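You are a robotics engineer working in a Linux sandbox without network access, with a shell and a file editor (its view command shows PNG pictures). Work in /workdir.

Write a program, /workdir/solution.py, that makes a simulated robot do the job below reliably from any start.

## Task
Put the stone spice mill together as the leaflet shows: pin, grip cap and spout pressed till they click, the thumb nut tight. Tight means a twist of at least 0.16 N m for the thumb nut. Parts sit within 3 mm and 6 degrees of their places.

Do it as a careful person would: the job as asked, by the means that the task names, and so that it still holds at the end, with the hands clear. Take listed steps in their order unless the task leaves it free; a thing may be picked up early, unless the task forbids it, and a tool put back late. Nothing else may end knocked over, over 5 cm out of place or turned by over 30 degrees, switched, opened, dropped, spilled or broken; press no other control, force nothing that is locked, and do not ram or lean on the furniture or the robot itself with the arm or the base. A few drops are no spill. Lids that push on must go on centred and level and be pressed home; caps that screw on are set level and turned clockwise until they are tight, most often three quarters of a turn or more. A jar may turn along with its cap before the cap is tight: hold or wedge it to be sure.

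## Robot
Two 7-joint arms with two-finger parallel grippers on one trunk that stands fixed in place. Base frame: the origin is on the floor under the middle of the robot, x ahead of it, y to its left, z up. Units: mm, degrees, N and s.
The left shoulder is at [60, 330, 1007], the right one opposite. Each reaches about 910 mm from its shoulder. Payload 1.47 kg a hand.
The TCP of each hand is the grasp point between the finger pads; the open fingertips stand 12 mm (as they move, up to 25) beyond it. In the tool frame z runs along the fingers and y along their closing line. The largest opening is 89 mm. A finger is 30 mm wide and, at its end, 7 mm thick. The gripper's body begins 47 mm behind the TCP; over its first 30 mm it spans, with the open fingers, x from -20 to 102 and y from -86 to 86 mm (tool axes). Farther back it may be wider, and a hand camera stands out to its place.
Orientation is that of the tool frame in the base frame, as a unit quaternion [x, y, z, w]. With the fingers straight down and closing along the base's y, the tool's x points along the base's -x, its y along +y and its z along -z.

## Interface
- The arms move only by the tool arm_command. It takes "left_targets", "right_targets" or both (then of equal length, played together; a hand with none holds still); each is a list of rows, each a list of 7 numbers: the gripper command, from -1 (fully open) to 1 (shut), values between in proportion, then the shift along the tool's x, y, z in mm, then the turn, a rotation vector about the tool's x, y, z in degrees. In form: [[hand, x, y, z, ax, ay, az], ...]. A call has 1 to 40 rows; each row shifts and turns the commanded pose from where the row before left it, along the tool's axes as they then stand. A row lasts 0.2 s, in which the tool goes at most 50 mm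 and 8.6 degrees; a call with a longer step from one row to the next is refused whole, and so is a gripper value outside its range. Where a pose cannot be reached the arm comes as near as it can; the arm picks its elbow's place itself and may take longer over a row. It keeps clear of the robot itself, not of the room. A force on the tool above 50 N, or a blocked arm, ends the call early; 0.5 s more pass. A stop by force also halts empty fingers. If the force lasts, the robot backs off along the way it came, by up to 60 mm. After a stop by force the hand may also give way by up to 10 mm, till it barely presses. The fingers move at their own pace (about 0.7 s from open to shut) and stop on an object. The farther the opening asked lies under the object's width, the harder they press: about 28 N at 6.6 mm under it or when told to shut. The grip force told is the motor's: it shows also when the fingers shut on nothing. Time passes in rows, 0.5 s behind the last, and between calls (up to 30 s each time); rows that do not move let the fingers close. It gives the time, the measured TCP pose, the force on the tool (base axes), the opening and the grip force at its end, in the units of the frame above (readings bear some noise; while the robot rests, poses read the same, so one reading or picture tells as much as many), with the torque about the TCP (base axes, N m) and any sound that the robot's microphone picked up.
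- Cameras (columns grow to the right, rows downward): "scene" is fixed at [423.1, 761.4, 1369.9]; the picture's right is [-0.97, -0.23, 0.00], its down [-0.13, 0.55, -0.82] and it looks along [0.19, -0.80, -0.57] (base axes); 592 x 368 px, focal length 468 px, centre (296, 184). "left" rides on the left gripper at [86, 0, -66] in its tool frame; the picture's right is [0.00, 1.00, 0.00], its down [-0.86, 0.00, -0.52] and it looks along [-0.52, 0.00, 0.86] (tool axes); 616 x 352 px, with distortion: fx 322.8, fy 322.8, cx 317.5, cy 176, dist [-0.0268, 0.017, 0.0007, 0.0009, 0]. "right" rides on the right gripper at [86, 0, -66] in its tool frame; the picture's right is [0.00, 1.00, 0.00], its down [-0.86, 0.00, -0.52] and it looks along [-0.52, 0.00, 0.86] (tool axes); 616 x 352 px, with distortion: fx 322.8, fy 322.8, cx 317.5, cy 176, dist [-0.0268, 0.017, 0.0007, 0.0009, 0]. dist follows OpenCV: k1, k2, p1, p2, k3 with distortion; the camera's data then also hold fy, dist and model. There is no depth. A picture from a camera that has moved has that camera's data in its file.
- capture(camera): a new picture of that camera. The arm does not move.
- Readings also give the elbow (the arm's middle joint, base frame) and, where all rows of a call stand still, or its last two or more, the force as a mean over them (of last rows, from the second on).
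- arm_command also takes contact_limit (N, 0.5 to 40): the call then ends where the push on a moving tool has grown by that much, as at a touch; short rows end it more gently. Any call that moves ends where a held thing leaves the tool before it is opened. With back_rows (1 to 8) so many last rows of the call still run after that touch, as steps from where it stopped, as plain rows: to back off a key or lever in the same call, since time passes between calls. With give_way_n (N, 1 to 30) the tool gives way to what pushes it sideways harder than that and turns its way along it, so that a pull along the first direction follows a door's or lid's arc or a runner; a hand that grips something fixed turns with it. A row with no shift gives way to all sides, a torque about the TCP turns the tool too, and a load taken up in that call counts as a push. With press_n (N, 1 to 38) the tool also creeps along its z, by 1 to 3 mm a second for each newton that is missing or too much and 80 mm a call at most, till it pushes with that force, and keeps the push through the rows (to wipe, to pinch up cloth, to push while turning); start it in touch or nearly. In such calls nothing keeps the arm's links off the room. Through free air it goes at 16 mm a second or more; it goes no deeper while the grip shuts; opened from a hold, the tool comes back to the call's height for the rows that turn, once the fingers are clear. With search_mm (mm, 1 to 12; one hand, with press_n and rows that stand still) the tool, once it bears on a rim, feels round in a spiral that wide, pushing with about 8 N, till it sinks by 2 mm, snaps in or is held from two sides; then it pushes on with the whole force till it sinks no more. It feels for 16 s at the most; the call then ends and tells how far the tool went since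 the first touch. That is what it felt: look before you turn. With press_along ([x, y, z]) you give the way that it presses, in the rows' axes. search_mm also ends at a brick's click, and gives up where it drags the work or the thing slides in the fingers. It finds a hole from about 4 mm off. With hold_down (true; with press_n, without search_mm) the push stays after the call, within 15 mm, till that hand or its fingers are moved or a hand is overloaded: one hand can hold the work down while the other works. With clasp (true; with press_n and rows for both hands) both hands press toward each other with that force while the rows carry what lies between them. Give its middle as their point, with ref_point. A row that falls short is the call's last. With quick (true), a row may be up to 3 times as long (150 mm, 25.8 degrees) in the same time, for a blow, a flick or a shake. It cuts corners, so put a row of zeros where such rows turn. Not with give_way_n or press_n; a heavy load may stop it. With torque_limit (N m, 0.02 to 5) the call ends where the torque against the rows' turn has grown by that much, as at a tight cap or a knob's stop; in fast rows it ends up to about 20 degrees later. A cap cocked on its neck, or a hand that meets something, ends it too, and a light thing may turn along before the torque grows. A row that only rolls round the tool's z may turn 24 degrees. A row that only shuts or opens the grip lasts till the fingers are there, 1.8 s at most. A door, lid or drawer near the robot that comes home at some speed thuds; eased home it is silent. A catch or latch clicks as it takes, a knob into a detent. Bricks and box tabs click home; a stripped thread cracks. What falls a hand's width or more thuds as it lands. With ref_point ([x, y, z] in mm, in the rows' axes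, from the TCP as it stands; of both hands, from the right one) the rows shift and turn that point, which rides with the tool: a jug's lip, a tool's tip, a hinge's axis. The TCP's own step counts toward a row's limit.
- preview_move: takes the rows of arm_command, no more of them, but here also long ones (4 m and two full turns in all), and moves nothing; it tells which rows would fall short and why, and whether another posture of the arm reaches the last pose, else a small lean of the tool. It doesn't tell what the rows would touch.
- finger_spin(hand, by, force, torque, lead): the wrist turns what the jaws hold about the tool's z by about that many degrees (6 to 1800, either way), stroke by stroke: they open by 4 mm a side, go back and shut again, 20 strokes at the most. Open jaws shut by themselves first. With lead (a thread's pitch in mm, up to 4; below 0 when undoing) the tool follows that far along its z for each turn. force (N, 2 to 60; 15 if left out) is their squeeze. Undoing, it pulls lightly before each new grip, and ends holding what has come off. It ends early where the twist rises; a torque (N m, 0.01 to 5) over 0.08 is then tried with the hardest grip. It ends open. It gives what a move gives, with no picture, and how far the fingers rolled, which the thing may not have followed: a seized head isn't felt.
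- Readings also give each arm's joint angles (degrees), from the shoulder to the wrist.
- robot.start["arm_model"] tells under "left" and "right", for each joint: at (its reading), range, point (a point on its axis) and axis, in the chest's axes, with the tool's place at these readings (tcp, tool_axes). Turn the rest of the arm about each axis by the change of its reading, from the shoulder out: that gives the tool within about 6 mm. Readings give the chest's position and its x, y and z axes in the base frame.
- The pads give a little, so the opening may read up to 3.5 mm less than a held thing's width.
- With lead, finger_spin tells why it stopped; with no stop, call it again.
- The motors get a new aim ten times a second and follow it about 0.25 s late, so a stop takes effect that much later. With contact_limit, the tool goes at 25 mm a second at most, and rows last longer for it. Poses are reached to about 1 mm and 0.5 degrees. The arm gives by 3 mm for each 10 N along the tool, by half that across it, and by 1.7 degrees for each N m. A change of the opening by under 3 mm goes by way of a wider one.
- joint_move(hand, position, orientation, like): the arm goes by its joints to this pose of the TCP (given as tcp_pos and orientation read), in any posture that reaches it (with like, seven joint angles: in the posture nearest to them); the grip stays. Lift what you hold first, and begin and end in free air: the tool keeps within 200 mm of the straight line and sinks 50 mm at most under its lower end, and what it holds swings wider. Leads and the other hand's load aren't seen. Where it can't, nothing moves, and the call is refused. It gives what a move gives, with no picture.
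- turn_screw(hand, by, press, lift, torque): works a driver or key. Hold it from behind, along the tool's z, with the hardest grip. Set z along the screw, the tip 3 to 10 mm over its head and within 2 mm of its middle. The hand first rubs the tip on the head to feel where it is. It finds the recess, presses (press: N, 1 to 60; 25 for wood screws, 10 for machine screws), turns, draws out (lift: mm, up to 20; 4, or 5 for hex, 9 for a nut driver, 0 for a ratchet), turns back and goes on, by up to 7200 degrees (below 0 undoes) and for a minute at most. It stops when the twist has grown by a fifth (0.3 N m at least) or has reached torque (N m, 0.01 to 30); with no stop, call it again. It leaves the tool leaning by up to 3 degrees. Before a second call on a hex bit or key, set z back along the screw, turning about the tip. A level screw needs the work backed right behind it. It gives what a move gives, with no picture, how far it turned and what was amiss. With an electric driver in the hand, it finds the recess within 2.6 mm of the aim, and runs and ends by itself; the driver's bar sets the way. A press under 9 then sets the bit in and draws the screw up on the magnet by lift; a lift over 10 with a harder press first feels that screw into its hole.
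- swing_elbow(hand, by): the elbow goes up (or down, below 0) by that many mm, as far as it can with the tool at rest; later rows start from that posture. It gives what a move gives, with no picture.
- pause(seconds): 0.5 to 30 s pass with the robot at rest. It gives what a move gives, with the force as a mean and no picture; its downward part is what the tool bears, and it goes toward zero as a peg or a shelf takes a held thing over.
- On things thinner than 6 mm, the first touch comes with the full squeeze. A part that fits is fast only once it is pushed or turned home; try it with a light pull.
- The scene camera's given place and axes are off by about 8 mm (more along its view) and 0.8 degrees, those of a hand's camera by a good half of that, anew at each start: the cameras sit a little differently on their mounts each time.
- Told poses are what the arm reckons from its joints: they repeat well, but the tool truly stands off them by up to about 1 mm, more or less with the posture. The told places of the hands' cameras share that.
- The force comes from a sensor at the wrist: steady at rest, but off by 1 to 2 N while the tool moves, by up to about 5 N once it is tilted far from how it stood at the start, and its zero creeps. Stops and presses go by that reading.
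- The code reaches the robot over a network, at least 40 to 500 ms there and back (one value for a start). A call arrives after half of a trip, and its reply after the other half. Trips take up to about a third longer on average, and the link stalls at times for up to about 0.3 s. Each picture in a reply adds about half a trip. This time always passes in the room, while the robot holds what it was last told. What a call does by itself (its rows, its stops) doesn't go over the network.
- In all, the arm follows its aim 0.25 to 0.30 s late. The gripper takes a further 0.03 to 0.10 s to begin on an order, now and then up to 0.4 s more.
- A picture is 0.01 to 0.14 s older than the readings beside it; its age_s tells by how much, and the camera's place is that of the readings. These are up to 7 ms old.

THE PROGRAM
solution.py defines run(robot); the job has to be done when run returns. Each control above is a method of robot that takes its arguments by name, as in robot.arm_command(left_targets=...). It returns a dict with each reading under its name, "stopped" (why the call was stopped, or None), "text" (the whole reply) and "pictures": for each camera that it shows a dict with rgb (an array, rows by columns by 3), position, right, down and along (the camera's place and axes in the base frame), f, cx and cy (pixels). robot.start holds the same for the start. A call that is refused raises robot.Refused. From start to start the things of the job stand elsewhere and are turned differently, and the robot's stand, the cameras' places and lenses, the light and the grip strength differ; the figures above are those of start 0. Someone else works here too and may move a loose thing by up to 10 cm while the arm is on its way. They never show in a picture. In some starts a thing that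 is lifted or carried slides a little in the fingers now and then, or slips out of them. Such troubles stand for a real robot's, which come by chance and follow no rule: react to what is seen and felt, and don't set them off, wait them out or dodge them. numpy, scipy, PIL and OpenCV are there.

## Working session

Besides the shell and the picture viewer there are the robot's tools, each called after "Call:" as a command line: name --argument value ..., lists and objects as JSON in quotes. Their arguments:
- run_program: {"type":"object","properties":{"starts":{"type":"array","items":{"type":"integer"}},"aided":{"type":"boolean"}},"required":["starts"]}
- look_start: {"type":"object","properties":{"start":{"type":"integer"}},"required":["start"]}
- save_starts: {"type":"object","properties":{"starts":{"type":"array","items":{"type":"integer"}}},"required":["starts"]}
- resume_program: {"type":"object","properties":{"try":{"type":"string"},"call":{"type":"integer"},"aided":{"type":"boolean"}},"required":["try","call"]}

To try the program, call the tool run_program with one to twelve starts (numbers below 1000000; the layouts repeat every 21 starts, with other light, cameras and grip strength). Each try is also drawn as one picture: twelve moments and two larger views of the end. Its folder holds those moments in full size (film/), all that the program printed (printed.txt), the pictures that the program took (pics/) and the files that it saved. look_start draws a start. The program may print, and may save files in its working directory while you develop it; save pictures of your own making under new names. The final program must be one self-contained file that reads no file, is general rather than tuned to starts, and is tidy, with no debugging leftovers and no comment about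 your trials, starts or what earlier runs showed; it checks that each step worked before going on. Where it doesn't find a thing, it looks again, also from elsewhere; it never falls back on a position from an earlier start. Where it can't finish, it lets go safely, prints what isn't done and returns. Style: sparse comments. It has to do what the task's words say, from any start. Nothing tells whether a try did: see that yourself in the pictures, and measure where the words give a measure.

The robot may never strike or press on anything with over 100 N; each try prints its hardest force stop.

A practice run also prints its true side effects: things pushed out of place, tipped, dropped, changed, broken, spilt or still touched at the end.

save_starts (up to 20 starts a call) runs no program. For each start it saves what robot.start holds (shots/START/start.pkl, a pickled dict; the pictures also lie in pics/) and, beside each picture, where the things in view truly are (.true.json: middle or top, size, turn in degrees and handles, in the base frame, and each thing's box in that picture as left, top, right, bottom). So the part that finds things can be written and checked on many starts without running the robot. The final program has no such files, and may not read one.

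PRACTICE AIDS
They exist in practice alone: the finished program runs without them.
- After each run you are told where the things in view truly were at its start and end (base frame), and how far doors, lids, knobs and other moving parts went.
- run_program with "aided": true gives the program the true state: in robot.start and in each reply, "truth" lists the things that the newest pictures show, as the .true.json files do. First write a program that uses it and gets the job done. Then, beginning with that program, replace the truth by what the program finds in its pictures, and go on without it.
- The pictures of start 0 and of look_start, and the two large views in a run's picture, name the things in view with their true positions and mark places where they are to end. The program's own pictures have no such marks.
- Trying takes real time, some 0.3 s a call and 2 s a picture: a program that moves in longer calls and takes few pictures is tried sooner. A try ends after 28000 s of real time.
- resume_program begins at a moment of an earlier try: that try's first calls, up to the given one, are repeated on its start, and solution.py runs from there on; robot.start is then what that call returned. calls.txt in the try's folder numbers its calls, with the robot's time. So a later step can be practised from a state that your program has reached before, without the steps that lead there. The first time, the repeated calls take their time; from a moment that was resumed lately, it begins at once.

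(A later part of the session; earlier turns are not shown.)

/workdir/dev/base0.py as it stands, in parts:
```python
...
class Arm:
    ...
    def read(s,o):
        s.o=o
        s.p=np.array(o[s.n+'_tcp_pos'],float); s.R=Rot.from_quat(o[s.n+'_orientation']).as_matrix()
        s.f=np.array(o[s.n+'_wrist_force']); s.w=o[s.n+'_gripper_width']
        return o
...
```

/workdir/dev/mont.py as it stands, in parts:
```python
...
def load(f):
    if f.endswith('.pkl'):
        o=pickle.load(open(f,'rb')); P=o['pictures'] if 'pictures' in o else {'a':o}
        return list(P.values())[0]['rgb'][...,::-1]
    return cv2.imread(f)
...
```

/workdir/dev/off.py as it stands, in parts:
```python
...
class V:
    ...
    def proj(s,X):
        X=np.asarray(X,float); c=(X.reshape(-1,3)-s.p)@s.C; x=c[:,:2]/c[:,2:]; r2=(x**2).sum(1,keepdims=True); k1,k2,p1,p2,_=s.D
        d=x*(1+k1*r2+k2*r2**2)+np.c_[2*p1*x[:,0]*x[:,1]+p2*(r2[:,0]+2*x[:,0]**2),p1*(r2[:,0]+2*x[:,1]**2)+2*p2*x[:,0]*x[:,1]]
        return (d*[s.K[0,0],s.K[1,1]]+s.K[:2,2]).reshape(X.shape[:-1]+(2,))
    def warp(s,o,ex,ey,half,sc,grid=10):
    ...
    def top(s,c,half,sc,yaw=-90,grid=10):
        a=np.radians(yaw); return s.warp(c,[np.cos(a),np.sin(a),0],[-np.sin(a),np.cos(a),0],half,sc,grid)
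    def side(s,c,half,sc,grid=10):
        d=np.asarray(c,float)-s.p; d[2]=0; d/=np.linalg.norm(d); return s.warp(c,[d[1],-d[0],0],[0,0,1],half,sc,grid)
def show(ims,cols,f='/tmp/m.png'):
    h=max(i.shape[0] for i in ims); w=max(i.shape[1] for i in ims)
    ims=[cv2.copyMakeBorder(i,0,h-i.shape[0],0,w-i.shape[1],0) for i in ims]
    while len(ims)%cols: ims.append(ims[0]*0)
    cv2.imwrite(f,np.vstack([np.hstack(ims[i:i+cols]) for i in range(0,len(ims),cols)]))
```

View /tmp/m.png

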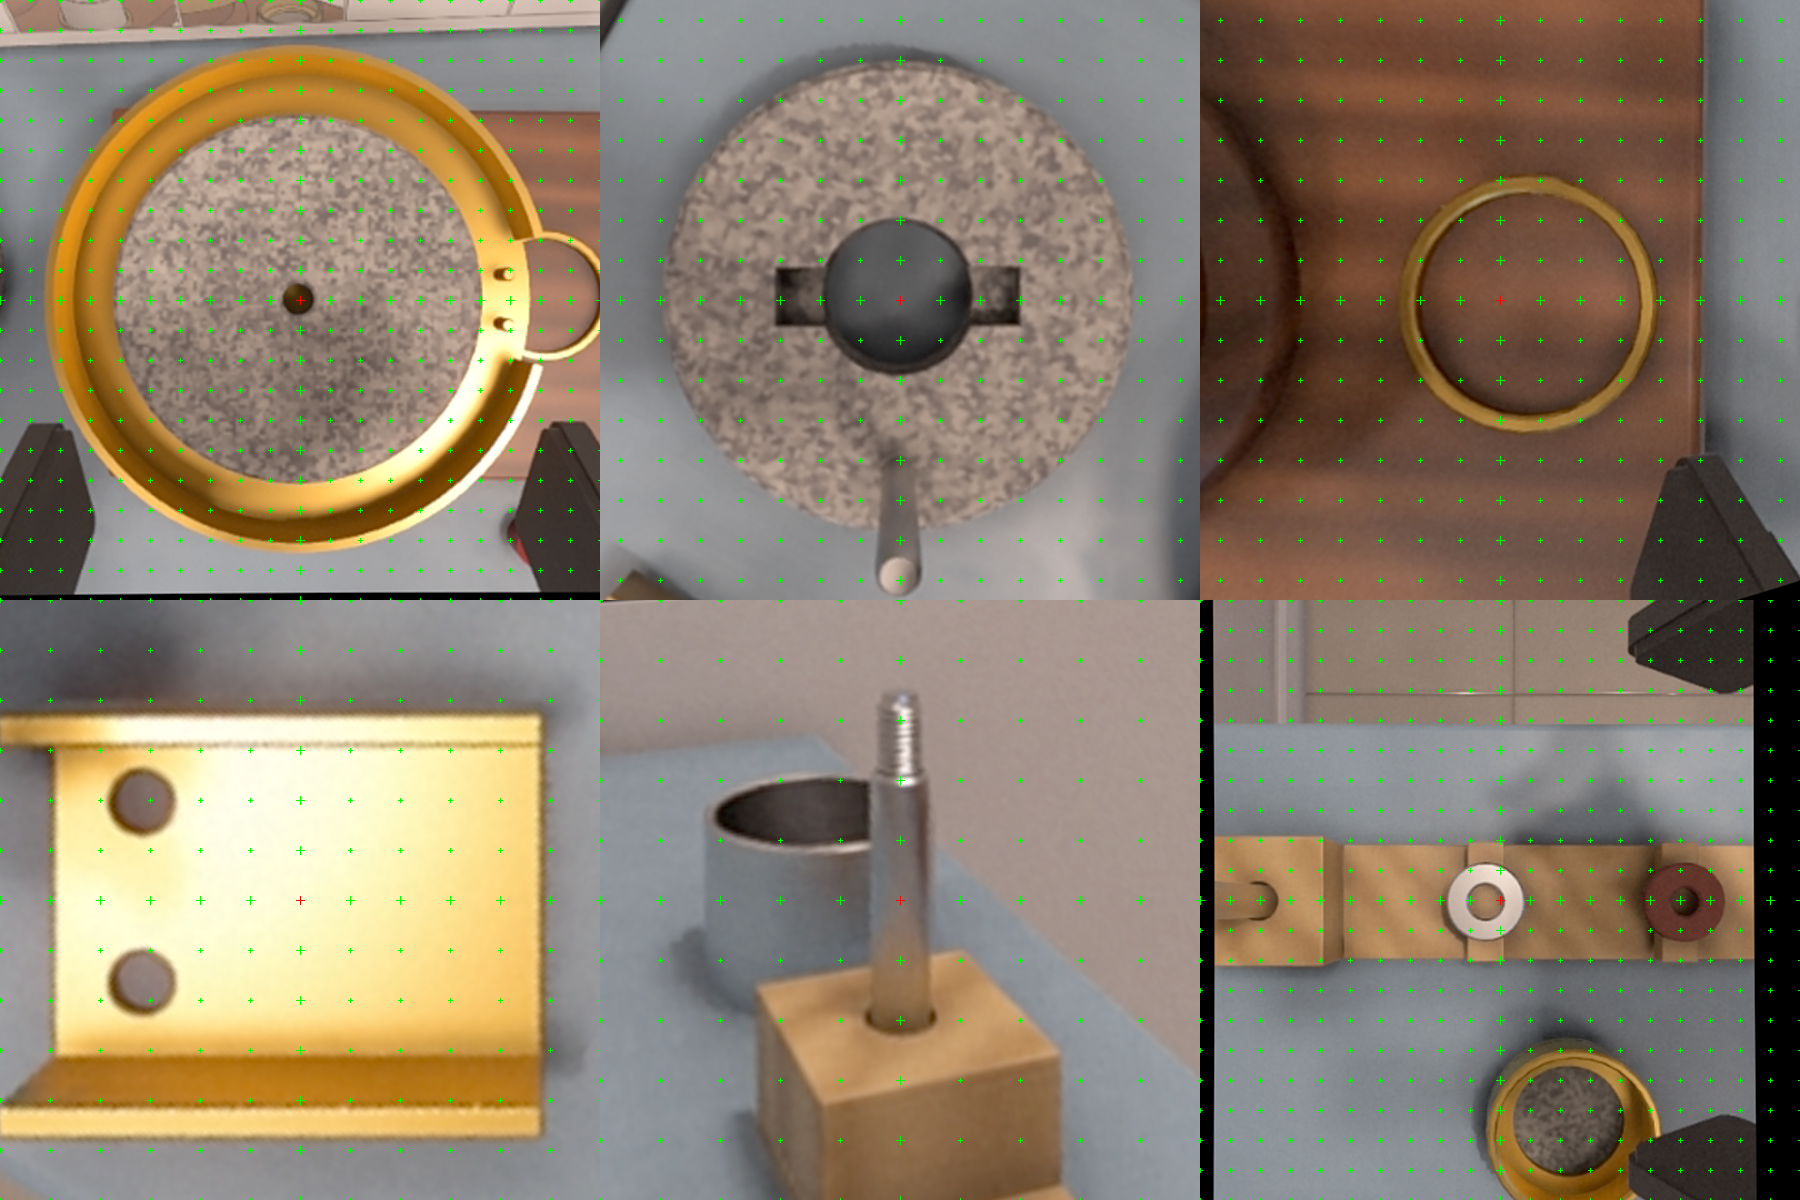

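```bash
cd /workdir/dev; cat > c5.py <<'E'
from off import *
r6='../runs/006_start0/%03d*'
def W(k,c,h,sc,g):
    v=V(r6%k); return v.warp(c,[1,0,0],[0,0,1],h,sc,g)
show([W(4,[400,200,1100],(130,140),2,20),W(6,[400,200,1100],(130,140),2,20),W(17,[400,193,1020],(52,56),5,10),W(12,[400,197,1020],(104,56),2.5,10),W(13,[400,197,1020],(65,56),4,10),W(14,[400,197,1020],(65,56),4,10)],3)
import pickle
for s in range(21):
    o=pickle.load(open(f'../shots/{s}/start.pkl','rb')); print(o['left_joint angles'][6],o['right_joint angles'][6],end='; ')
E
python3 c5.py
```

```text
-157.6 -139.9; -139.9 -138.3; -136.0 -141.2; -152.5 -140.1; -150.8 -140.1; -154.9 -140.2; -154.6 -140.2; -143.3 -141.5; -139.0 -139.1; -149.0 139.9; -139.0 -141.8; -142.0 -139.4; -153.2 -142.1; -154.5 -140.0; -153.2 -139.8; -139.3 -148.6; -134.0 -141.5; -143.5 -146.5; -153.6 -137.4; -153.1 136.5; -153.1 137.3; 
```

View /tmp/m.png

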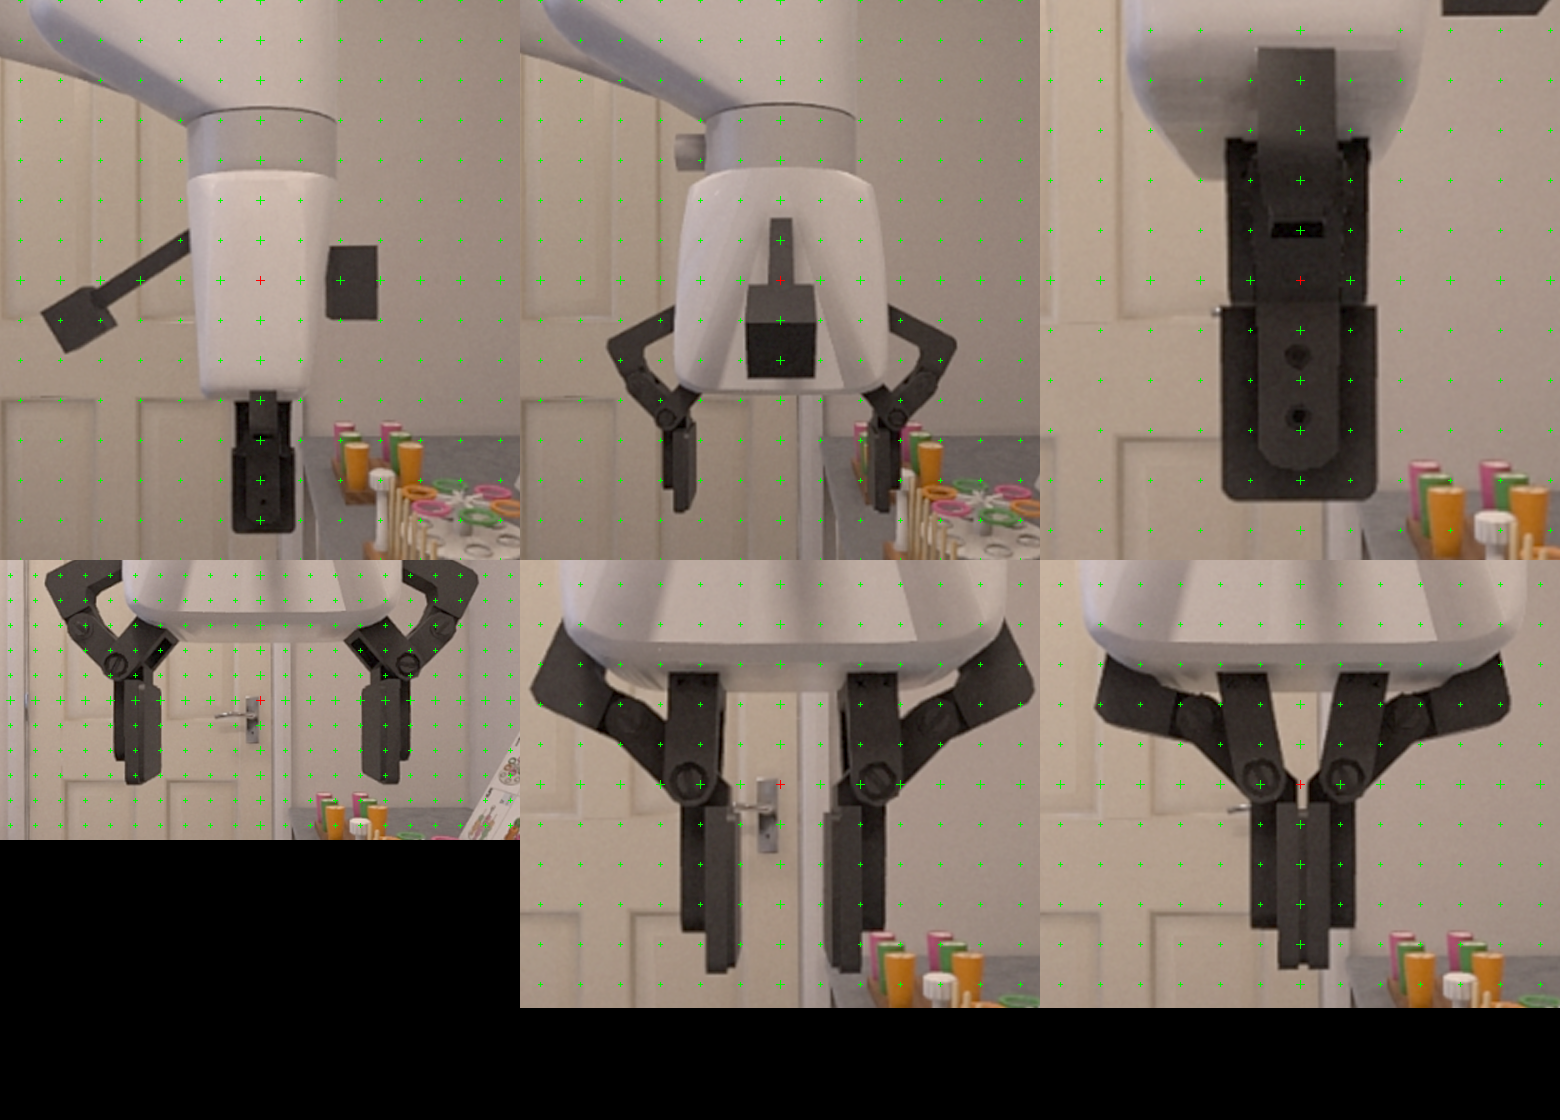

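```bash
cd /workdir/dev; cat > prof.py <<'E'
from off import *
def prof(views,c,rr,zz,arc=(0,360),facing=False):
    a=np.radians(np.arange(*arc,3.)); S=np.zeros((len(zz),len(rr)))
    for v in views:
        im=cv2.GaussianBlur(v.rgb.astype(np.float32),(0,0),.5); gx=cv2.Sobel(im,-1,1,0,ksize=1)/2; gy=cv2.Sobel(im,-1,0,1,ksize=1)/2
        aa=a[(np.c_[np.cos(a),np.sin(a)]@(v.p[:2]-c))>0] if facing else a
        for i,z in enumerate(zz):
            def P(b): return v.proj(np.stack([c[0]+rr[:,None]*np.cos(b),c[1]+rr[:,None]*np.sin(b),z+0*rr[:,None]*b],-1))
            uv=P(aa); t=P(aa+.01)-uv; t/=np.linalg.norm(t,axis=-1,keepdims=True); uv=uv.astype(np.float32)
            g=cv2.remap(gx,uv[...,0],uv[...,1],cv2.INTER_LINEAR)*t[...,1:]-cv2.remap(gy,uv[...,0],uv[...,1],cv2.INTER_LINEAR)*t[...,:1]
            S[i]+=np.sqrt(np.linalg.norm(g,axis=-1)).mean(1)
    from scipy.ndimage import maximum_filter
    pk=np.argwhere(S==maximum_filter(S,(9,5))); pk=sorted(pk,key=lambda k:-S[tuple(k)])[:7]
    return '  '.join(f'r{rr[j]:.1f} z{zz[i]-730:.1f} ({S[i,j]/len(views):.1f})' for i,j in pk)
if __name__=='__main__':
    r5='../runs/005_start0/%03d*';r6='../runs/006_start0/%03d*';r7='../runs/007_start0/%03d*'
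    A=np.arange
    B=[V(r7%k) for k in range(6,17)]; c=np.array([728.,93])
    print('tray',prof(B,c,A(75,95,.25),A(795,835,.5)))
    print('stone',prof(B,c,A(55,68,.25),A(800,840,.5)))
    print('hole',prof(B,c,A(3,9,.1),A(828,840,.25)))
    B2=[V(r6%k) for k in (18,19,20,21)]+[V(r5%k) for k in (13,16)]
    print('ring',prof(B2,np.array([702.,-36]),A(24,36,.25),A(738,760,.5)))
    print('sieve',prof([V(r6%k) for k in (18,19,20,21)]+[V(r5%k) for k in (14,16)],np.array([691.,-140]),A(14,32,.25),A(728,756,.5)))
    print('cup',prof([V(r6%k) for k in (21,22,25)]+[V(r5%k) for k in (18,)],np.array([866.,-224]),A(20,30,.25),A(728,772,.5)))
    print('nut',prof([V(r6%k) for k in (18,19)]+[V(r5%k) for k in (15,)],np.array([559.,-160]),A(6,17,.25),A(728,752,.5)))
    print('cap',prof([V(r6%k) for k in (19,20)]+[V(r5%k) for k in (17,)],np.array([579.,-41]),A(4,14,.25),A(728,752,.5)))
    print('steel',prof([V(r6%k) for k in (18,19,21)]+[V(r5%k) for k in (14,16)],np.array([720.,-215]),A(4,16,.25),A(740,752,.25)))
    print('leather',prof([V(r6%k) for k in (18,19)]+[V(r5%k) for k in (14,)],np.array([655.,-215]),A(3,16,.25),A(740,752,.25)))
    T=[V(r5%k) for k in (9,11)]+[V(r7%k) for k in (5,6,7,9,13)]
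    print('top',prof(T,np.array([710.,286]),A(52,64,.25),A(728,765,.5)));print('eye',prof(T,np.array([710.,286]),A(15,24,.25),A(728,765,.5)))
    show([V(r6%20).side([579,-41,740],20,10,5),V(r6%19).side([559,-160,740],20,10,5),V(r6%19).side([691,-140,740],40,5,5),V(r5%12).top([597,203,746],20,10,-90,5),V(r5%12).top([597,285,750],40,5,-95,5),V(r5%12).top([557,272,785],20,10,-90,5),V(r5%13).top([702,5,812],25,8,-90,5),V(r7%7).top([728,19,812],25,8,-90,5)],4)
E
python3 prof.py
```

```text
tray r85.5 z101.0 (4.5)  r82.0 z101.5 (4.4)  r86.5 z79.0 (3.1)  r90.2 z75.0 (3.1)  r92.8 z65.0 (3.0)  r81.8 z66.5 (3.0)  r76.5 z89.5 (3.0)
stone r60.8 z104.5 (5.3)  r59.8 z79.0 (2.8)  r63.2 z70.0 (2.8)  r59.0 z70.5 (2.7)  r56.2 z93.0 (2.7)  r56.0 z99.0 (2.7)  r55.0 z104.5 (2.7)
hole r5.5 z104.5 (6.1)  r8.5 z109.2 (2.7)
ring r28.2 z17.5 (3.7)  r27.2 z19.0 (3.7)  r29.5 z18.5 (3.7)  r30.5 z9.5 (2.7)  r24.0 z29.5 (2.1)  r24.0 z8.0 (2.0)  r34.5 z29.5 (1.9)
sieve r25.0 z20.5 (5.2)  r26.8 z19.0 (4.9)  r19.8 z2.5 (3.8)  r29.2 z0.5 (3.7)  r17.8 z15.0 (3.6)  r28.0 z6.5 (3.6)  r31.0 z2.0 (3.5)
cup r23.8 z36.0 (5.5)  r25.5 z-0.5 (2.3)  r28.8 z-2.0 (2.1)  r25.0 z7.0 (2.1)  r23.0 z0.0 (2.1)  r20.2 z1.5 (2.1)  r20.0 z4.5 (2.1)
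nut r13.5 z17.0 (4.2)  r11.0 z19.0 (3.8)  r6.2 z10.0 (3.7)  r9.2 z2.5 (3.5)  r9.8 z-2.0 (3.5)  r6.8 z0.5 (3.4)  r11.8 z0.0 (3.3)
cap r11.0 z14.0 (4.3)  r6.0 z18.5 (3.4)  r12.0 z0.0 (3.4)  r6.0 z9.5 (3.0)  r8.0 z-2.0 (2.6)  r6.2 z5.5 (2.5)  r4.0 z21.5 (2.2)
steel r6.2 z15.5 (5.8)  r6.5 z12.8 (5.4)  r12.2 z15.8 (5.3)  r4.8 z12.2 (4.9)  r12.5 z13.2 (4.6)  r4.0 z18.0 (4.5)  r4.0 z14.0 (4.3)
leather r13.0 z17.2 (4.6)  r4.8 z17.2 (4.4)  r4.5 z21.0 (3.4)  r15.8 z15.8 (3.0)  r5.8 z13.5 (3.0)  r8.2 z19.5 (3.0)  r11.5 z21.0 (2.7)
top r59.0 z23.0 (2.8)  r56.5 z28.0 (2.5)  r56.8 z18.0 (2.4)  r52.0 z8.0 (2.4)  r54.5 z13.5 (2.4)  r58.8 z0.5 (2.3)  r62.2 z9.5 (2.2)
eye r19.8 z27.5 (4.3)  r21.0 z16.5 (2.9)  r22.5 z-2.0 (2.8)  r21.8 z7.5 (2.7)  r23.8 z12.0 (2.6)  r20.2 z1.0 (2.5)  r15.2 z34.5 (2.0)
```

View /tmp/m.png

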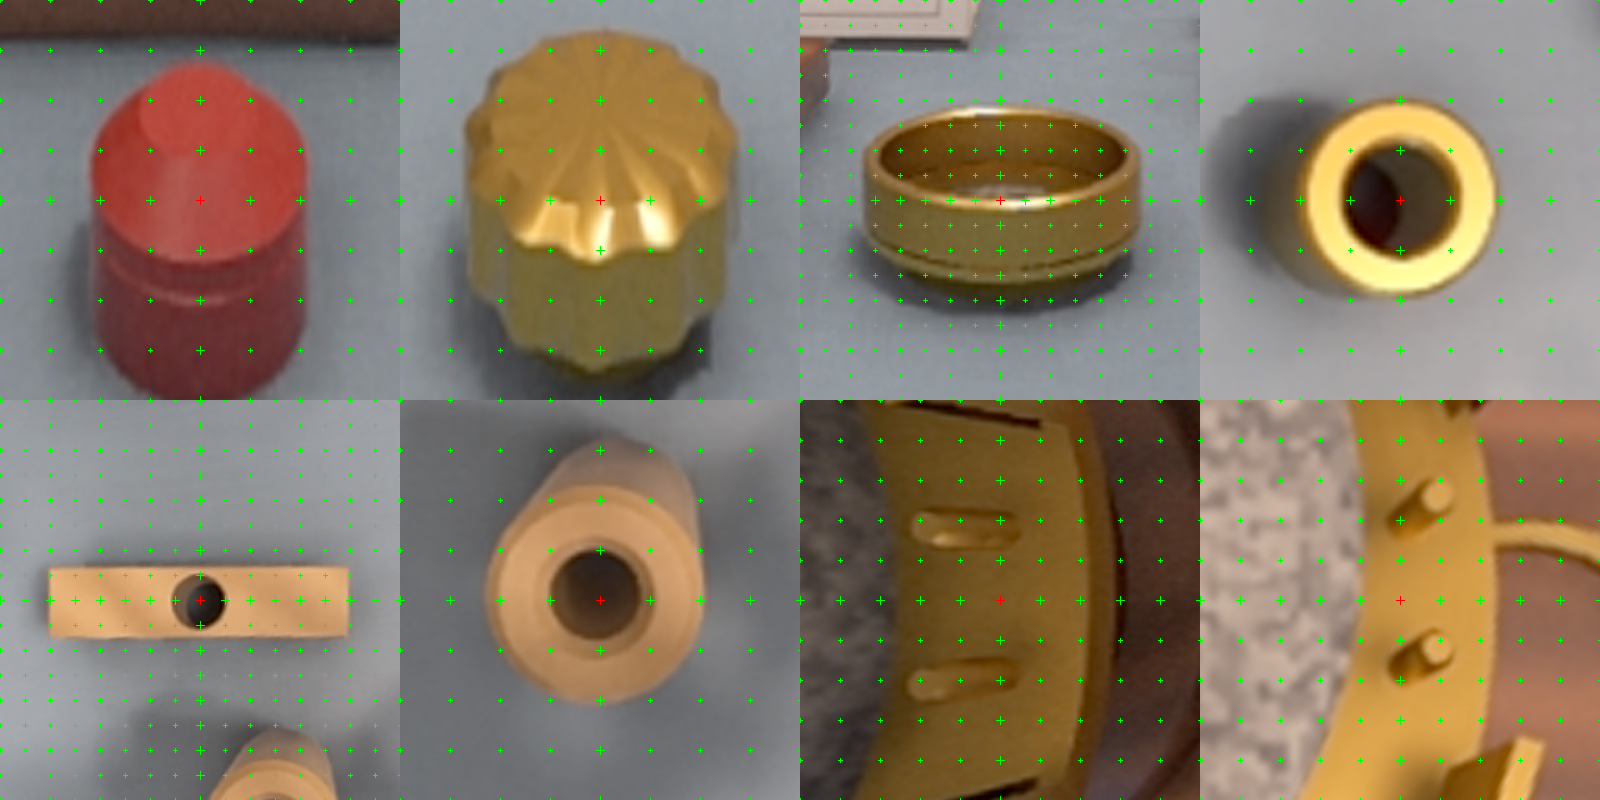

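```bash
cd /workdir/dev; cat > 10_geom.py <<'E'
"""Assembles the stone spice mill in the order of its leaflet."""
from functools import lru_cache

import cv2
import numpy as np
from scipy.optimize import least_squares
from scipy.spatial.transform import Rotation

UP = np.array([0.0, 0.0, 1.0])
FULL_OPEN = 89.0
ARM_SPAN = 638.0

# Solids are upright prisms: x, y, half length, half width, corner radius, top.
# Each thing's origin is the middle of its foot; the mill's is on its pivot, x toward the spout.
SOLIDS = {
    "base": [(35, 0, 125, 90, 0, 15), (0, 0, 0, 0, 86, 101), (0, 0, 0, 0, 62, 104), (115, 0, 0, 0, 31, 19)],
    "rest": [(0, 0, 95, 20, 0, 6), (-75, 0, 20, 20, 0, 26), (-5, 0, 6, 20, 0, 13), (60, 0, 6, 20, 0, 13)],
    "pin": [(0, 0, 0, 0, 5, 76)],
    "spacer": [(0, 0, 0, 0, 10, 16)],
    "stone": [(0, 0, 0, 0, 60, 28), (0, -45, 0, 0, 4, 97)],
    "bar": [(0, 0, 30, 7.3, 0, 20)],
    "steel": [(0, 0, 0, 0, 13, 4)],
    "nut": [(0, 0, 0, 0, 14, 19)],
    "leather": [(0, 0, 0, 0, 13, 5)],
    "grip": [(0, 0, 0, 0, 11, 55)],
    "cap": [(0, 0, 0, 0, 11, 19)],
    "cup": [(0, 0, 0, 0, 26, 36)],
    "sieve": [(0, 0, 0, 0, 28, 21)],
    "spout": [(0, 0, 24.5, 19, 0, 18)],
    "leaflet": [(0, 0, 210, 97, 0, 2)] + [(0, -90 + 16.5 * k, 210, 9, 0, 27 * (k + 1)) for k in range(10)],
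}

# Where each part ends, in the mill's frame, in the order of the leaflet.
SEATS = {
    "pin": (0, 0, 80), "spacer": (0, 0, 104), "stone": (0, 0, 104), "bar": (0, 0, 120),
    "steel": (0, 0, 140), "nut": (0, 0, 144), "leather": (0, -45, 132), "grip": (0, -45, 137),
    "cap": (0, -45, 192), "cup": (115, 0, 15), "sieve": (115, 0, 46), "spout": (91.7, 0, 82),
}

# Width between the fingers, where they close (x, y), and the height of their tips over the foot.
HOLDS = {
    "pin": (10, 0, 0, 31), "spacer": (20, 0, 0, 3), "stone": (8, 0, -45, 40), "bar": (14.5, 0, 0, 12),
    "steel": (26, 0, 0, 0.8), "nut": (28, 0, 0, 8), "leather": (26, 0, 0, 1.2), "grip": (22, 0, 0, 24),
    "cap": (22, 0, 0, 3.5), "cup": (52, 0, 0, 16), "sieve": (56, 0, 0, 8), "spout": (38, 14, 0, 4),
}
KEYED = {"stone": 360, "bar": 180, "spout": 360}


def unit(v):
    v = np.asarray(v, float)
    return v / np.linalg.norm(v, axis=-1, keepdims=True)


def wrap(angle, period=360):
    return (angle + period / 2) % period - period / 2


def spin(degrees):
    c, s = np.cos(np.radians(degrees)), np.sin(np.radians(degrees))
    return np.array([[c, -s, 0], [s, c, 0], [0, 0, 1]])


def turn(vector):
    return cv2.Rodrigues(np.radians(np.asarray(vector, float)))[0]


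def turn_of(matrix):
    return Rotation.from_matrix(matrix).as_rotvec(degrees=True)


def attitude(heading, lean):
    """Fingers down, leaning toward the heading, with the camera ahead of them."""
    c, s = np.cos(np.radians(lean)), np.sin(np.radians(lean))
    return spin(heading) @ np.array([[c, 0, s], [0, -1, 0], [s, 0, -c]])


class Frame:
    def __init__(self, p=(0, 0, 0), R=np.eye(3)):
        self.p, self.R = np.array(p, float), R

    def __matmul__(self, other):
        if isinstance(other, Frame):
            return Frame(self.R @ other.p + self.p, self.R @ other.R)
        return np.asarray(other, float) @ self.R.T + self.p

    def __add__(self, shift):
        return Frame(self.p + shift, self.R)

    @property
    def inverse(self):
        return Frame(-self.R.T @ self.p, self.R.T)

    @property
    def yaw(self):
        return np.degrees(np.arctan2(self.R[1, 0], self.R[0, 0]))

    @property
    def heading(self):
        return np.degrees(np.arctan2(self.R[0, 1], -self.R[1, 1]))

    @property
    def tilt(self):
        return np.degrees(np.arccos(np.clip(self.R[2, 2], -1, 1)))


def fingertip(width):
    return np.sqrt(54.7 ** 2 - (width / 2 - 9.5) ** 2) - 30


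def hand_boxes(width):
    """One half of the hand in tool axes: x, y and z ranges, the room it needs, a sampling step."""
    y, tip = width / 2, fingertip(width)
    return [
        (-15.5, 15.5, y, y + 6.5, tip - 38.5, tip, 0, 4),
        (-8, 8, y + 6.5, y + 13, tip - 42, tip - 6, 0.5, 6),
        (-14, 14, y + 2, y + 19, -48, tip - 38, 1.5, 7),
        (-8, 8, y + 17, y + 34, -70, tip - 48, 2, 8),
        (-8, 8, y + 32, y + 50, -80, tip - 57, 2, 9),
        (-28, 28, 0, 53, -80, -44, 3, 8),
        (-37, 37, 0, 53, -190, -80, 6, 16),
        (-58, -30, 0, 25, -117, -80, 4, 9),
        (74, 110, 0, 14, -98, -62, 5, 10),
    ]


@lru_cache(maxsize=None)
def hand_balls(width):
    balls = []
    for *ranges, room, step in hand_boxes(width):
        lo, hi = np.array(ranges[0::2]), np.array(ranges[1::2])
        axes = [np.linspace(a, b, int(np.ceil((b - a) / step)) + 1) for a, b in zip(lo, hi)]
        grid = np.stack(np.meshgrid(*axes), -1).reshape(-1, 3)
        grid = grid[(np.isclose(grid, lo) | np.isclose(grid, hi)).any(1)]
        balls += [np.c_[grid * [1, side, 1], np.full(len(grid), room)] for side in (1, -1)]
    return np.vstack(balls)


@lru_cache(maxsize=None)
def part_balls(name):
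    rings = []
    for x, y, hx, hy, r, top in SOLIDS[name]:
        a = np.radians(np.arange(5, 360, 10 if r > 20 else 30))
        px, py = x + np.sign(np.cos(a)) * hx + r * np.cos(a), y + np.sign(np.sin(a)) * hy + r * np.sin(a)
        rings += [np.c_[px, py, np.full(len(a), z), np.full(len(a), 5)] for z in (0, top)]
    return np.vstack(rings)


def wrist_of(tool, shoulder):
    """The wrist's middle, the point where it meets the tool's axis, and its joint's axis."""
    z = tool.R[:, 2]
    foot = tool.p - 247 * z
    out = unit((foot - shoulder) * [1, 1, 0]) + 0.3 * UP
    out = unit(out - z * (out @ z))
    return foot - 76 * out, foot, np.cross(z, out)


def arm_balls(tool, shoulder):
    wrist, foot, across = wrist_of(tool, shoulder)
    back = unit(shoulder - wrist)
    z = tool.R[:, 2]
    return np.array([[*(foot + 40 * z), 48], [*foot, 52], [*wrist, 72], [*(wrist + 50 * across), 66],
                     [*(wrist - 50 * across), 66], [*(wrist + 80 * back), 62], [*(wrist + 160 * back), 55]])


class World:
    """The things on the table, by name, and how far a hand stays from them."""

    def __init__(self, table_z):
        self.table_z = table_z
        self.things = {}
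        self.clutter = []

    def solids(self, skip=()):
        rows = list(self.clutter)
        for name, at in self.things.items():
            if name in skip:
                continue
            if at.tilt > 20:
                reach = max(s[5] for s in SOLIDS[name]) / 2
                middle = at @ [0, 0, reach]
                width = SOLIDS[name][0][2] + SOLIDS[name][0][4]
                rows.append((*middle[:2], 0, 0, 0, np.hypot(reach, width), middle[2] + width))
                continue
            for x, y, hx, hy, r, top in SOLIDS[name]:
                rows.append((*(at @ [x, y, 0])[:2], np.radians(at.yaw), hx, hy, r, at.p[2] + top))
        return np.array(rows, float).reshape(-1, 7)

    def gap(self, balls, solids):
        floor = balls[:, 2] - balls[:, 3]
        least = floor.min() - self.table_z
        solids = solids[solids[:, 6] + 15 > floor.min()]
        if not len(solids):
            return least
        balls = balls[floor < solids[:, 6].max() + 15]
        middle = (balls[:, :2].max(0) + balls[:, :2].min(0)) / 2
        span = (np.hypot(*(balls[:, :2] - middle).T) + balls[:, 3]).max() + 15
        for x, y, yaw, hx, hy, r, top in solids:
            if np.hypot(x - middle[0], y - middle[1]) > span + np.hypot(hx, hy) + r:
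                continue
            dx, dy = balls[:, 0] - x, balls[:, 1] - y
            c, s = np.cos(yaw), np.sin(yaw)
            u, v = np.abs(c * dx + s * dy) - hx, np.abs(c * dy - s * dx) - hy
            side = np.hypot(np.maximum(u, 0), np.maximum(v, 0)) + np.minimum(np.maximum(u, v), 0) - r
            over = balls[:, 2] - top
            apart = np.where((side > 0) & (over > 0), np.hypot(side, over), np.maximum(side, over))
            least = min(least, (apart - balls[:, 3]).min())
        return least


def carried(frame, balls):
    return np.c_[frame @ balls[:, :3], balls[:, 3]]


def grasp_at(name, at, heading, lean):
    """The tool's pose that holds an upright part with the low corner of the pads at the set height."""
    width, x, y, height = HOLDS[name]
    R = attitude(heading, lean)
    crossing = -np.sign(lean) * min(9, abs(lean) * 0.5)
    rise = (15.5 - abs(crossing)) * abs(np.sin(np.radians(lean)))
    return Frame(at @ [x, y, 0] + (height + rise) * UP - R @ [crossing, 0, fingertip(width)], R)
E
cat > feas.py <<'E'
exec(open('10_geom.py').read())
import json,time,sys
NAMES={'spice mill base':'base','top millstone':'stone','brass spacer':'spacer','drive bar':'bar','steel washer':'steel','leather washer':'leather','mill grip':'grip','flour cup':'cup','flour sieve':'sieve','pivot pin':'pin','thumb nut':'nut','grip cap':'cap','flour spout':'spout','parts rest':'rest','spice mill leaflet':'leaflet'}
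def from_truth(T):
    out={}
    for t in T:
        n=NAMES.get(t['name'])
        if n:
            f=Frame([*t['centre'][:2],t['foot_top_z'][0]],spin(t['yaw']))
            if n=='base': f=f@Frame([-35,0,0])
            out[n]=f
    return out
def layout(s):
    T=[]
    for c in ['scene','left','right']: T+=json.load(open(f'../shots/{s}/pics/000_{c}.true.json'))['things']
    th=from_truth(T)
    if 'rest' not in th: th['rest']=th['pin']@Frame([75,0,-5])
    return th
SH={'left':np.array([60,330,1007.]),'right':np.array([60,-330,1007.])}
def ok(W,S,sh,tool,w,lift):
    rad=np.degrees(np.arctan2(*(tool.p-sh)[1::-1]))
    if abs(wrap(tool.heading-rad))>135: return -99
    g=99
    for h in (0,lift/2,lift):
        t=tool+h*UP
        if np.linalg.norm(wrist_of(t,sh)[0]-sh)>ARM_SPAN: return -99
    for h in (0,lift/2,lift):
        t=tool+h*UP
        g=min(g,W.gap(np.vstack([carried(t,hand_balls(w)),arm_balls(t,sh)]),S))
        if g<0: break
    return g
if __name__=='__main__':
  for s in range(21):
    W=World(730); W.things=layout(s); base=W.things['base']; out=[]
    for n,seat in SEATS.items():
        goal=base@Frame(seat); at=W.things.pop(n); S=W.solids(); w=HOLDS[n][0]; res=''; anyp=anyq=False
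        for a,sh in SH.items():
            L=[]
            for lean in (0,10,20,30,40,48):
                if n in ('bar','spout'): hs=[at.yaw,at.yaw+180]; gs=[goal.yaw,goal.yaw+180]
                else: hs=gs=np.arange(0,360,15)
                P=[ok(W,S,sh,grasp_at(n,at,h,lean),w+12,35)>0.3 for h in hs]
                Q=[ok(W,S,sh,grasp_at(n,goal,h,lean),w+6,{'leather':75,'grip':70,'spacer':60,'stone':60}.get(n,35))>0.3 for h in gs]
                anyp|=any(P); anyq|=any(Q)
                if n=='spout': good=any(p and q for p,q in zip(P,Q))
                elif n=='stone':
                    k=int(round(wrap(goal.yaw-at.yaw)/15)); good=any(P[i] and Q[(i+k)%24] for i in range(24))
                else: good=any(P) and any(Q)
                if good: L.append(lean)
            if L: res+=f'{a[0].upper()}{L[0]}-{L[-1]}'
        out.append(f"{n}:{res or ('REGRASP' if anyp and anyq else 'NOPICK' if anyq else 'NOPLACE')}")
        W.things[n]=goal
    print(s,' '.join(out),flush=True)
E
time python3 feas.py
```

```text
0 pin:R20-48 spacer:L0-48R20-48 stone:L0-48R40-48 bar:NOPLACE steel:L40-48R40-48 nut:L10-48R20-48 leather:L30-48R20-48 grip:L0-48R20-48 cap:L0-48R20-48 cup:R30-48 sieve:R0-48 spout:REGRASP
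1 pin:R10-48 spacer:L10-48R20-48 stone:L0-48R30-48 bar:NOPLACE steel:R10-48 nut:L10-48R10-48 leather:R20-48 grip:R48-48 cap:L10-48R0-48 cup:R20-48 sieve:R0-48 spout:R0-20
2 pin:R20-48 spacer:L0-48R20-48 stone:L0-48 bar:NOPLACE steel:L48-48R40-48 nut:L40-48R20-48 leather:L30-48R20-48 grip:L0-48 cap:L0-48R20-48 cup:R20-48 sieve:R0-48 spout:L10-20R10-30
3 pin:L10-48R30-48 spacer:L10-48R48-48 stone:L30-48 bar:NOPLACE steel:L10-48R30-48 nut:L10-48R30-48 leather:L20-48R30-48 grip:L10-48R30-48 cap:L10-48 cup:L20-48R20-48 sieve:L0-48R0-48 spout:R0-48
4 pin:R20-48 spacer:L20-48R20-20 stone:REGRASP bar:NOPLACE steel:L48-48R40-48 nut:L20-48R20-48 leather:L30-48R20-48 grip:L10-48R20-48 cap:L10-48R20-48 cup:R20-48 sieve:R20-48 spout:REGRASP
5 pin:R20-48 spacer:L10-48R20-48 stone:L0-48 bar:NOPLACE steel:R40-48 nut:L10-48R30-48 leather:L30-48R20-48 grip:L0-48R30-48 cap:L0-48R30-48 cup:R20-48 sieve:R10-48 spout:L20-20
6 pin:R20-48 spacer:L10-40 stone:L0-48 bar:NOPLACE steel:R30-48 nut:L10-48R20-48 leather:L40-48R20-48 grip:L0-48R10-48 cap:L0-48R10-48 cup:R20-48 sieve:R0-48 spout:R0-48
7 pin:L10-48R20-48 spacer:L10-48R30-48 stone:L30-48 bar:NOPLACE steel:L10-48R30-48 nut:L10-48R30-48 leather:L20-48R30-48 grip:L0-48R48-48 cap:L20-48 cup:R20-48 sieve:L0-48R0-48 spout:R30-48
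8 pin:R10-48 spacer:L0-48R40-48 stone:L10-48R40-48 bar:NOPLACE steel:R0-48 nut:R0-48 leather:L40-48R20-48 grip:L10-48R30-48 cap:L10-48R10-48 cup:NOPLACE sieve:NOPLACE spout:L20-20R20-20
9 pin:R20-48 spacer:L0-48R20-20 stone:L0-48R48-48 bar:NOPLACE steel:L48-48R30-48 nut:L0-48R20-48 leather:L30-48R20-48 grip:L0-48R10-48 cap:L0-48R30-48 cup:R30-48 sieve:R0-48 spout:R0-48
10 pin:L48-48R10-48 spacer:NOPICK stone:L0-48R40-48 bar:NOPLACE steel:L30-48R10-48 nut:R20-48 leather:L20-48R20-48 grip:L0-48R10-48 cap:L0-48R10-48 cup:R20-48 sieve:R0-48 spout:R0-10
11 pin:R10-48 spacer:L20-48R10-48 stone:L10-48R20-48 bar:NOPLACE steel:R10-48 nut:R10-48 leather:R20-48 grip:L20-48R0-48 cap:L20-48R0-48 cup:R20-48 sieve:R0-48 spout:R0-20
12 pin:R20-48 spacer:L0-48R20-48 stone:L0-48R40-48 bar:NOPLACE steel:R30-48 nut:L10-48R20-48 leather:L40-48R20-48 grip:L0-48R20-48 cap:L0-48R20-48 cup:R20-48 sieve:R0-48 spout:R10-48
13 pin:R20-48 spacer:L10-48R20-48 stone:L20-48 bar:NOPLACE steel:R20-48 nut:L10-48R20-48 leather:L30-48R30-48 grip:L20-48 cap:L20-48R30-48 cup:L40-48 sieve:L0-48 spout:L0-48
14 pin:R20-48 spacer:L10-48 stone:L0-48 bar:NOPLACE steel:L48-48R40-48 nut:L10-48R20-48 leather:L30-48R20-48 grip:L0-48R10-48 cap:L0-48R30-48 cup:R20-48 sieve:R0-48 spout:R10-48
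15 pin:L10-48R20-48 spacer:L20-48R20-48 stone:L30-48 bar:NOPLACE steel:L0-48R20-48 nut:L0-48R20-48 leather:L20-48R20-48 grip:L0-48R30-48 cap:L0-48 cup:L20-48R20-48 sieve:L0-48R0-48 spout:L10-48R10-48
16 pin:L40-48R30-48 spacer:L0-48 stone:L0-48 bar:NOPLACE steel:L20-48R40-48 nut:L0-48R30-48 leather:L20-48R20-48 grip:L0-48R20-48 cap:L0-48R48-48 cup:R20-48 sieve:L10-10R10-48 spout:L0-20
17 pin:L30-48R30-48 spacer:L10-48 stone:L30-48 bar:NOPLACE steel:L10-48R30-48 nut:L10-48R30-48 leather:L20-48R30-48 grip:L10-48R30-48 cap:L10-48R40-48 cup:L20-48R20-48 sieve:L0-48R0-48 spout:L0-48R10-48
18 pin:R30-48 spacer:L0-48R30-48 stone:L0-48R48-48 bar:NOPLACE steel:R10-48 nut:L30-48R10-48 leather:R20-48 grip:L0-48 cap:L0-48R20-48 cup:R20-48 sieve:R0-48 spout:R0-20
19 pin:R10-48 spacer:L10-48R10-48 stone:L0-48R40-48 bar:NOPLACE steel:R10-48 nut:R40-48 leather:L40-48R20-48 grip:L0-48R30-48 cap:L0-48R20-48 cup:R20-48 sieve:R0-48 spout:R0-48
20 pin:R20-48 spacer:L10-48 stone:L0-48R30-48 bar:NOPLACE steel:L48-48R30-48 nut:R20-48 leather:L30-48R20-48 grip:L10-48R10-48 cap:L10-48R10-48 cup:R20-48 sieve:R0-48 spout:R0-48
real	1m35.095s
user	1m32.393s
sys	0m0.183s
```

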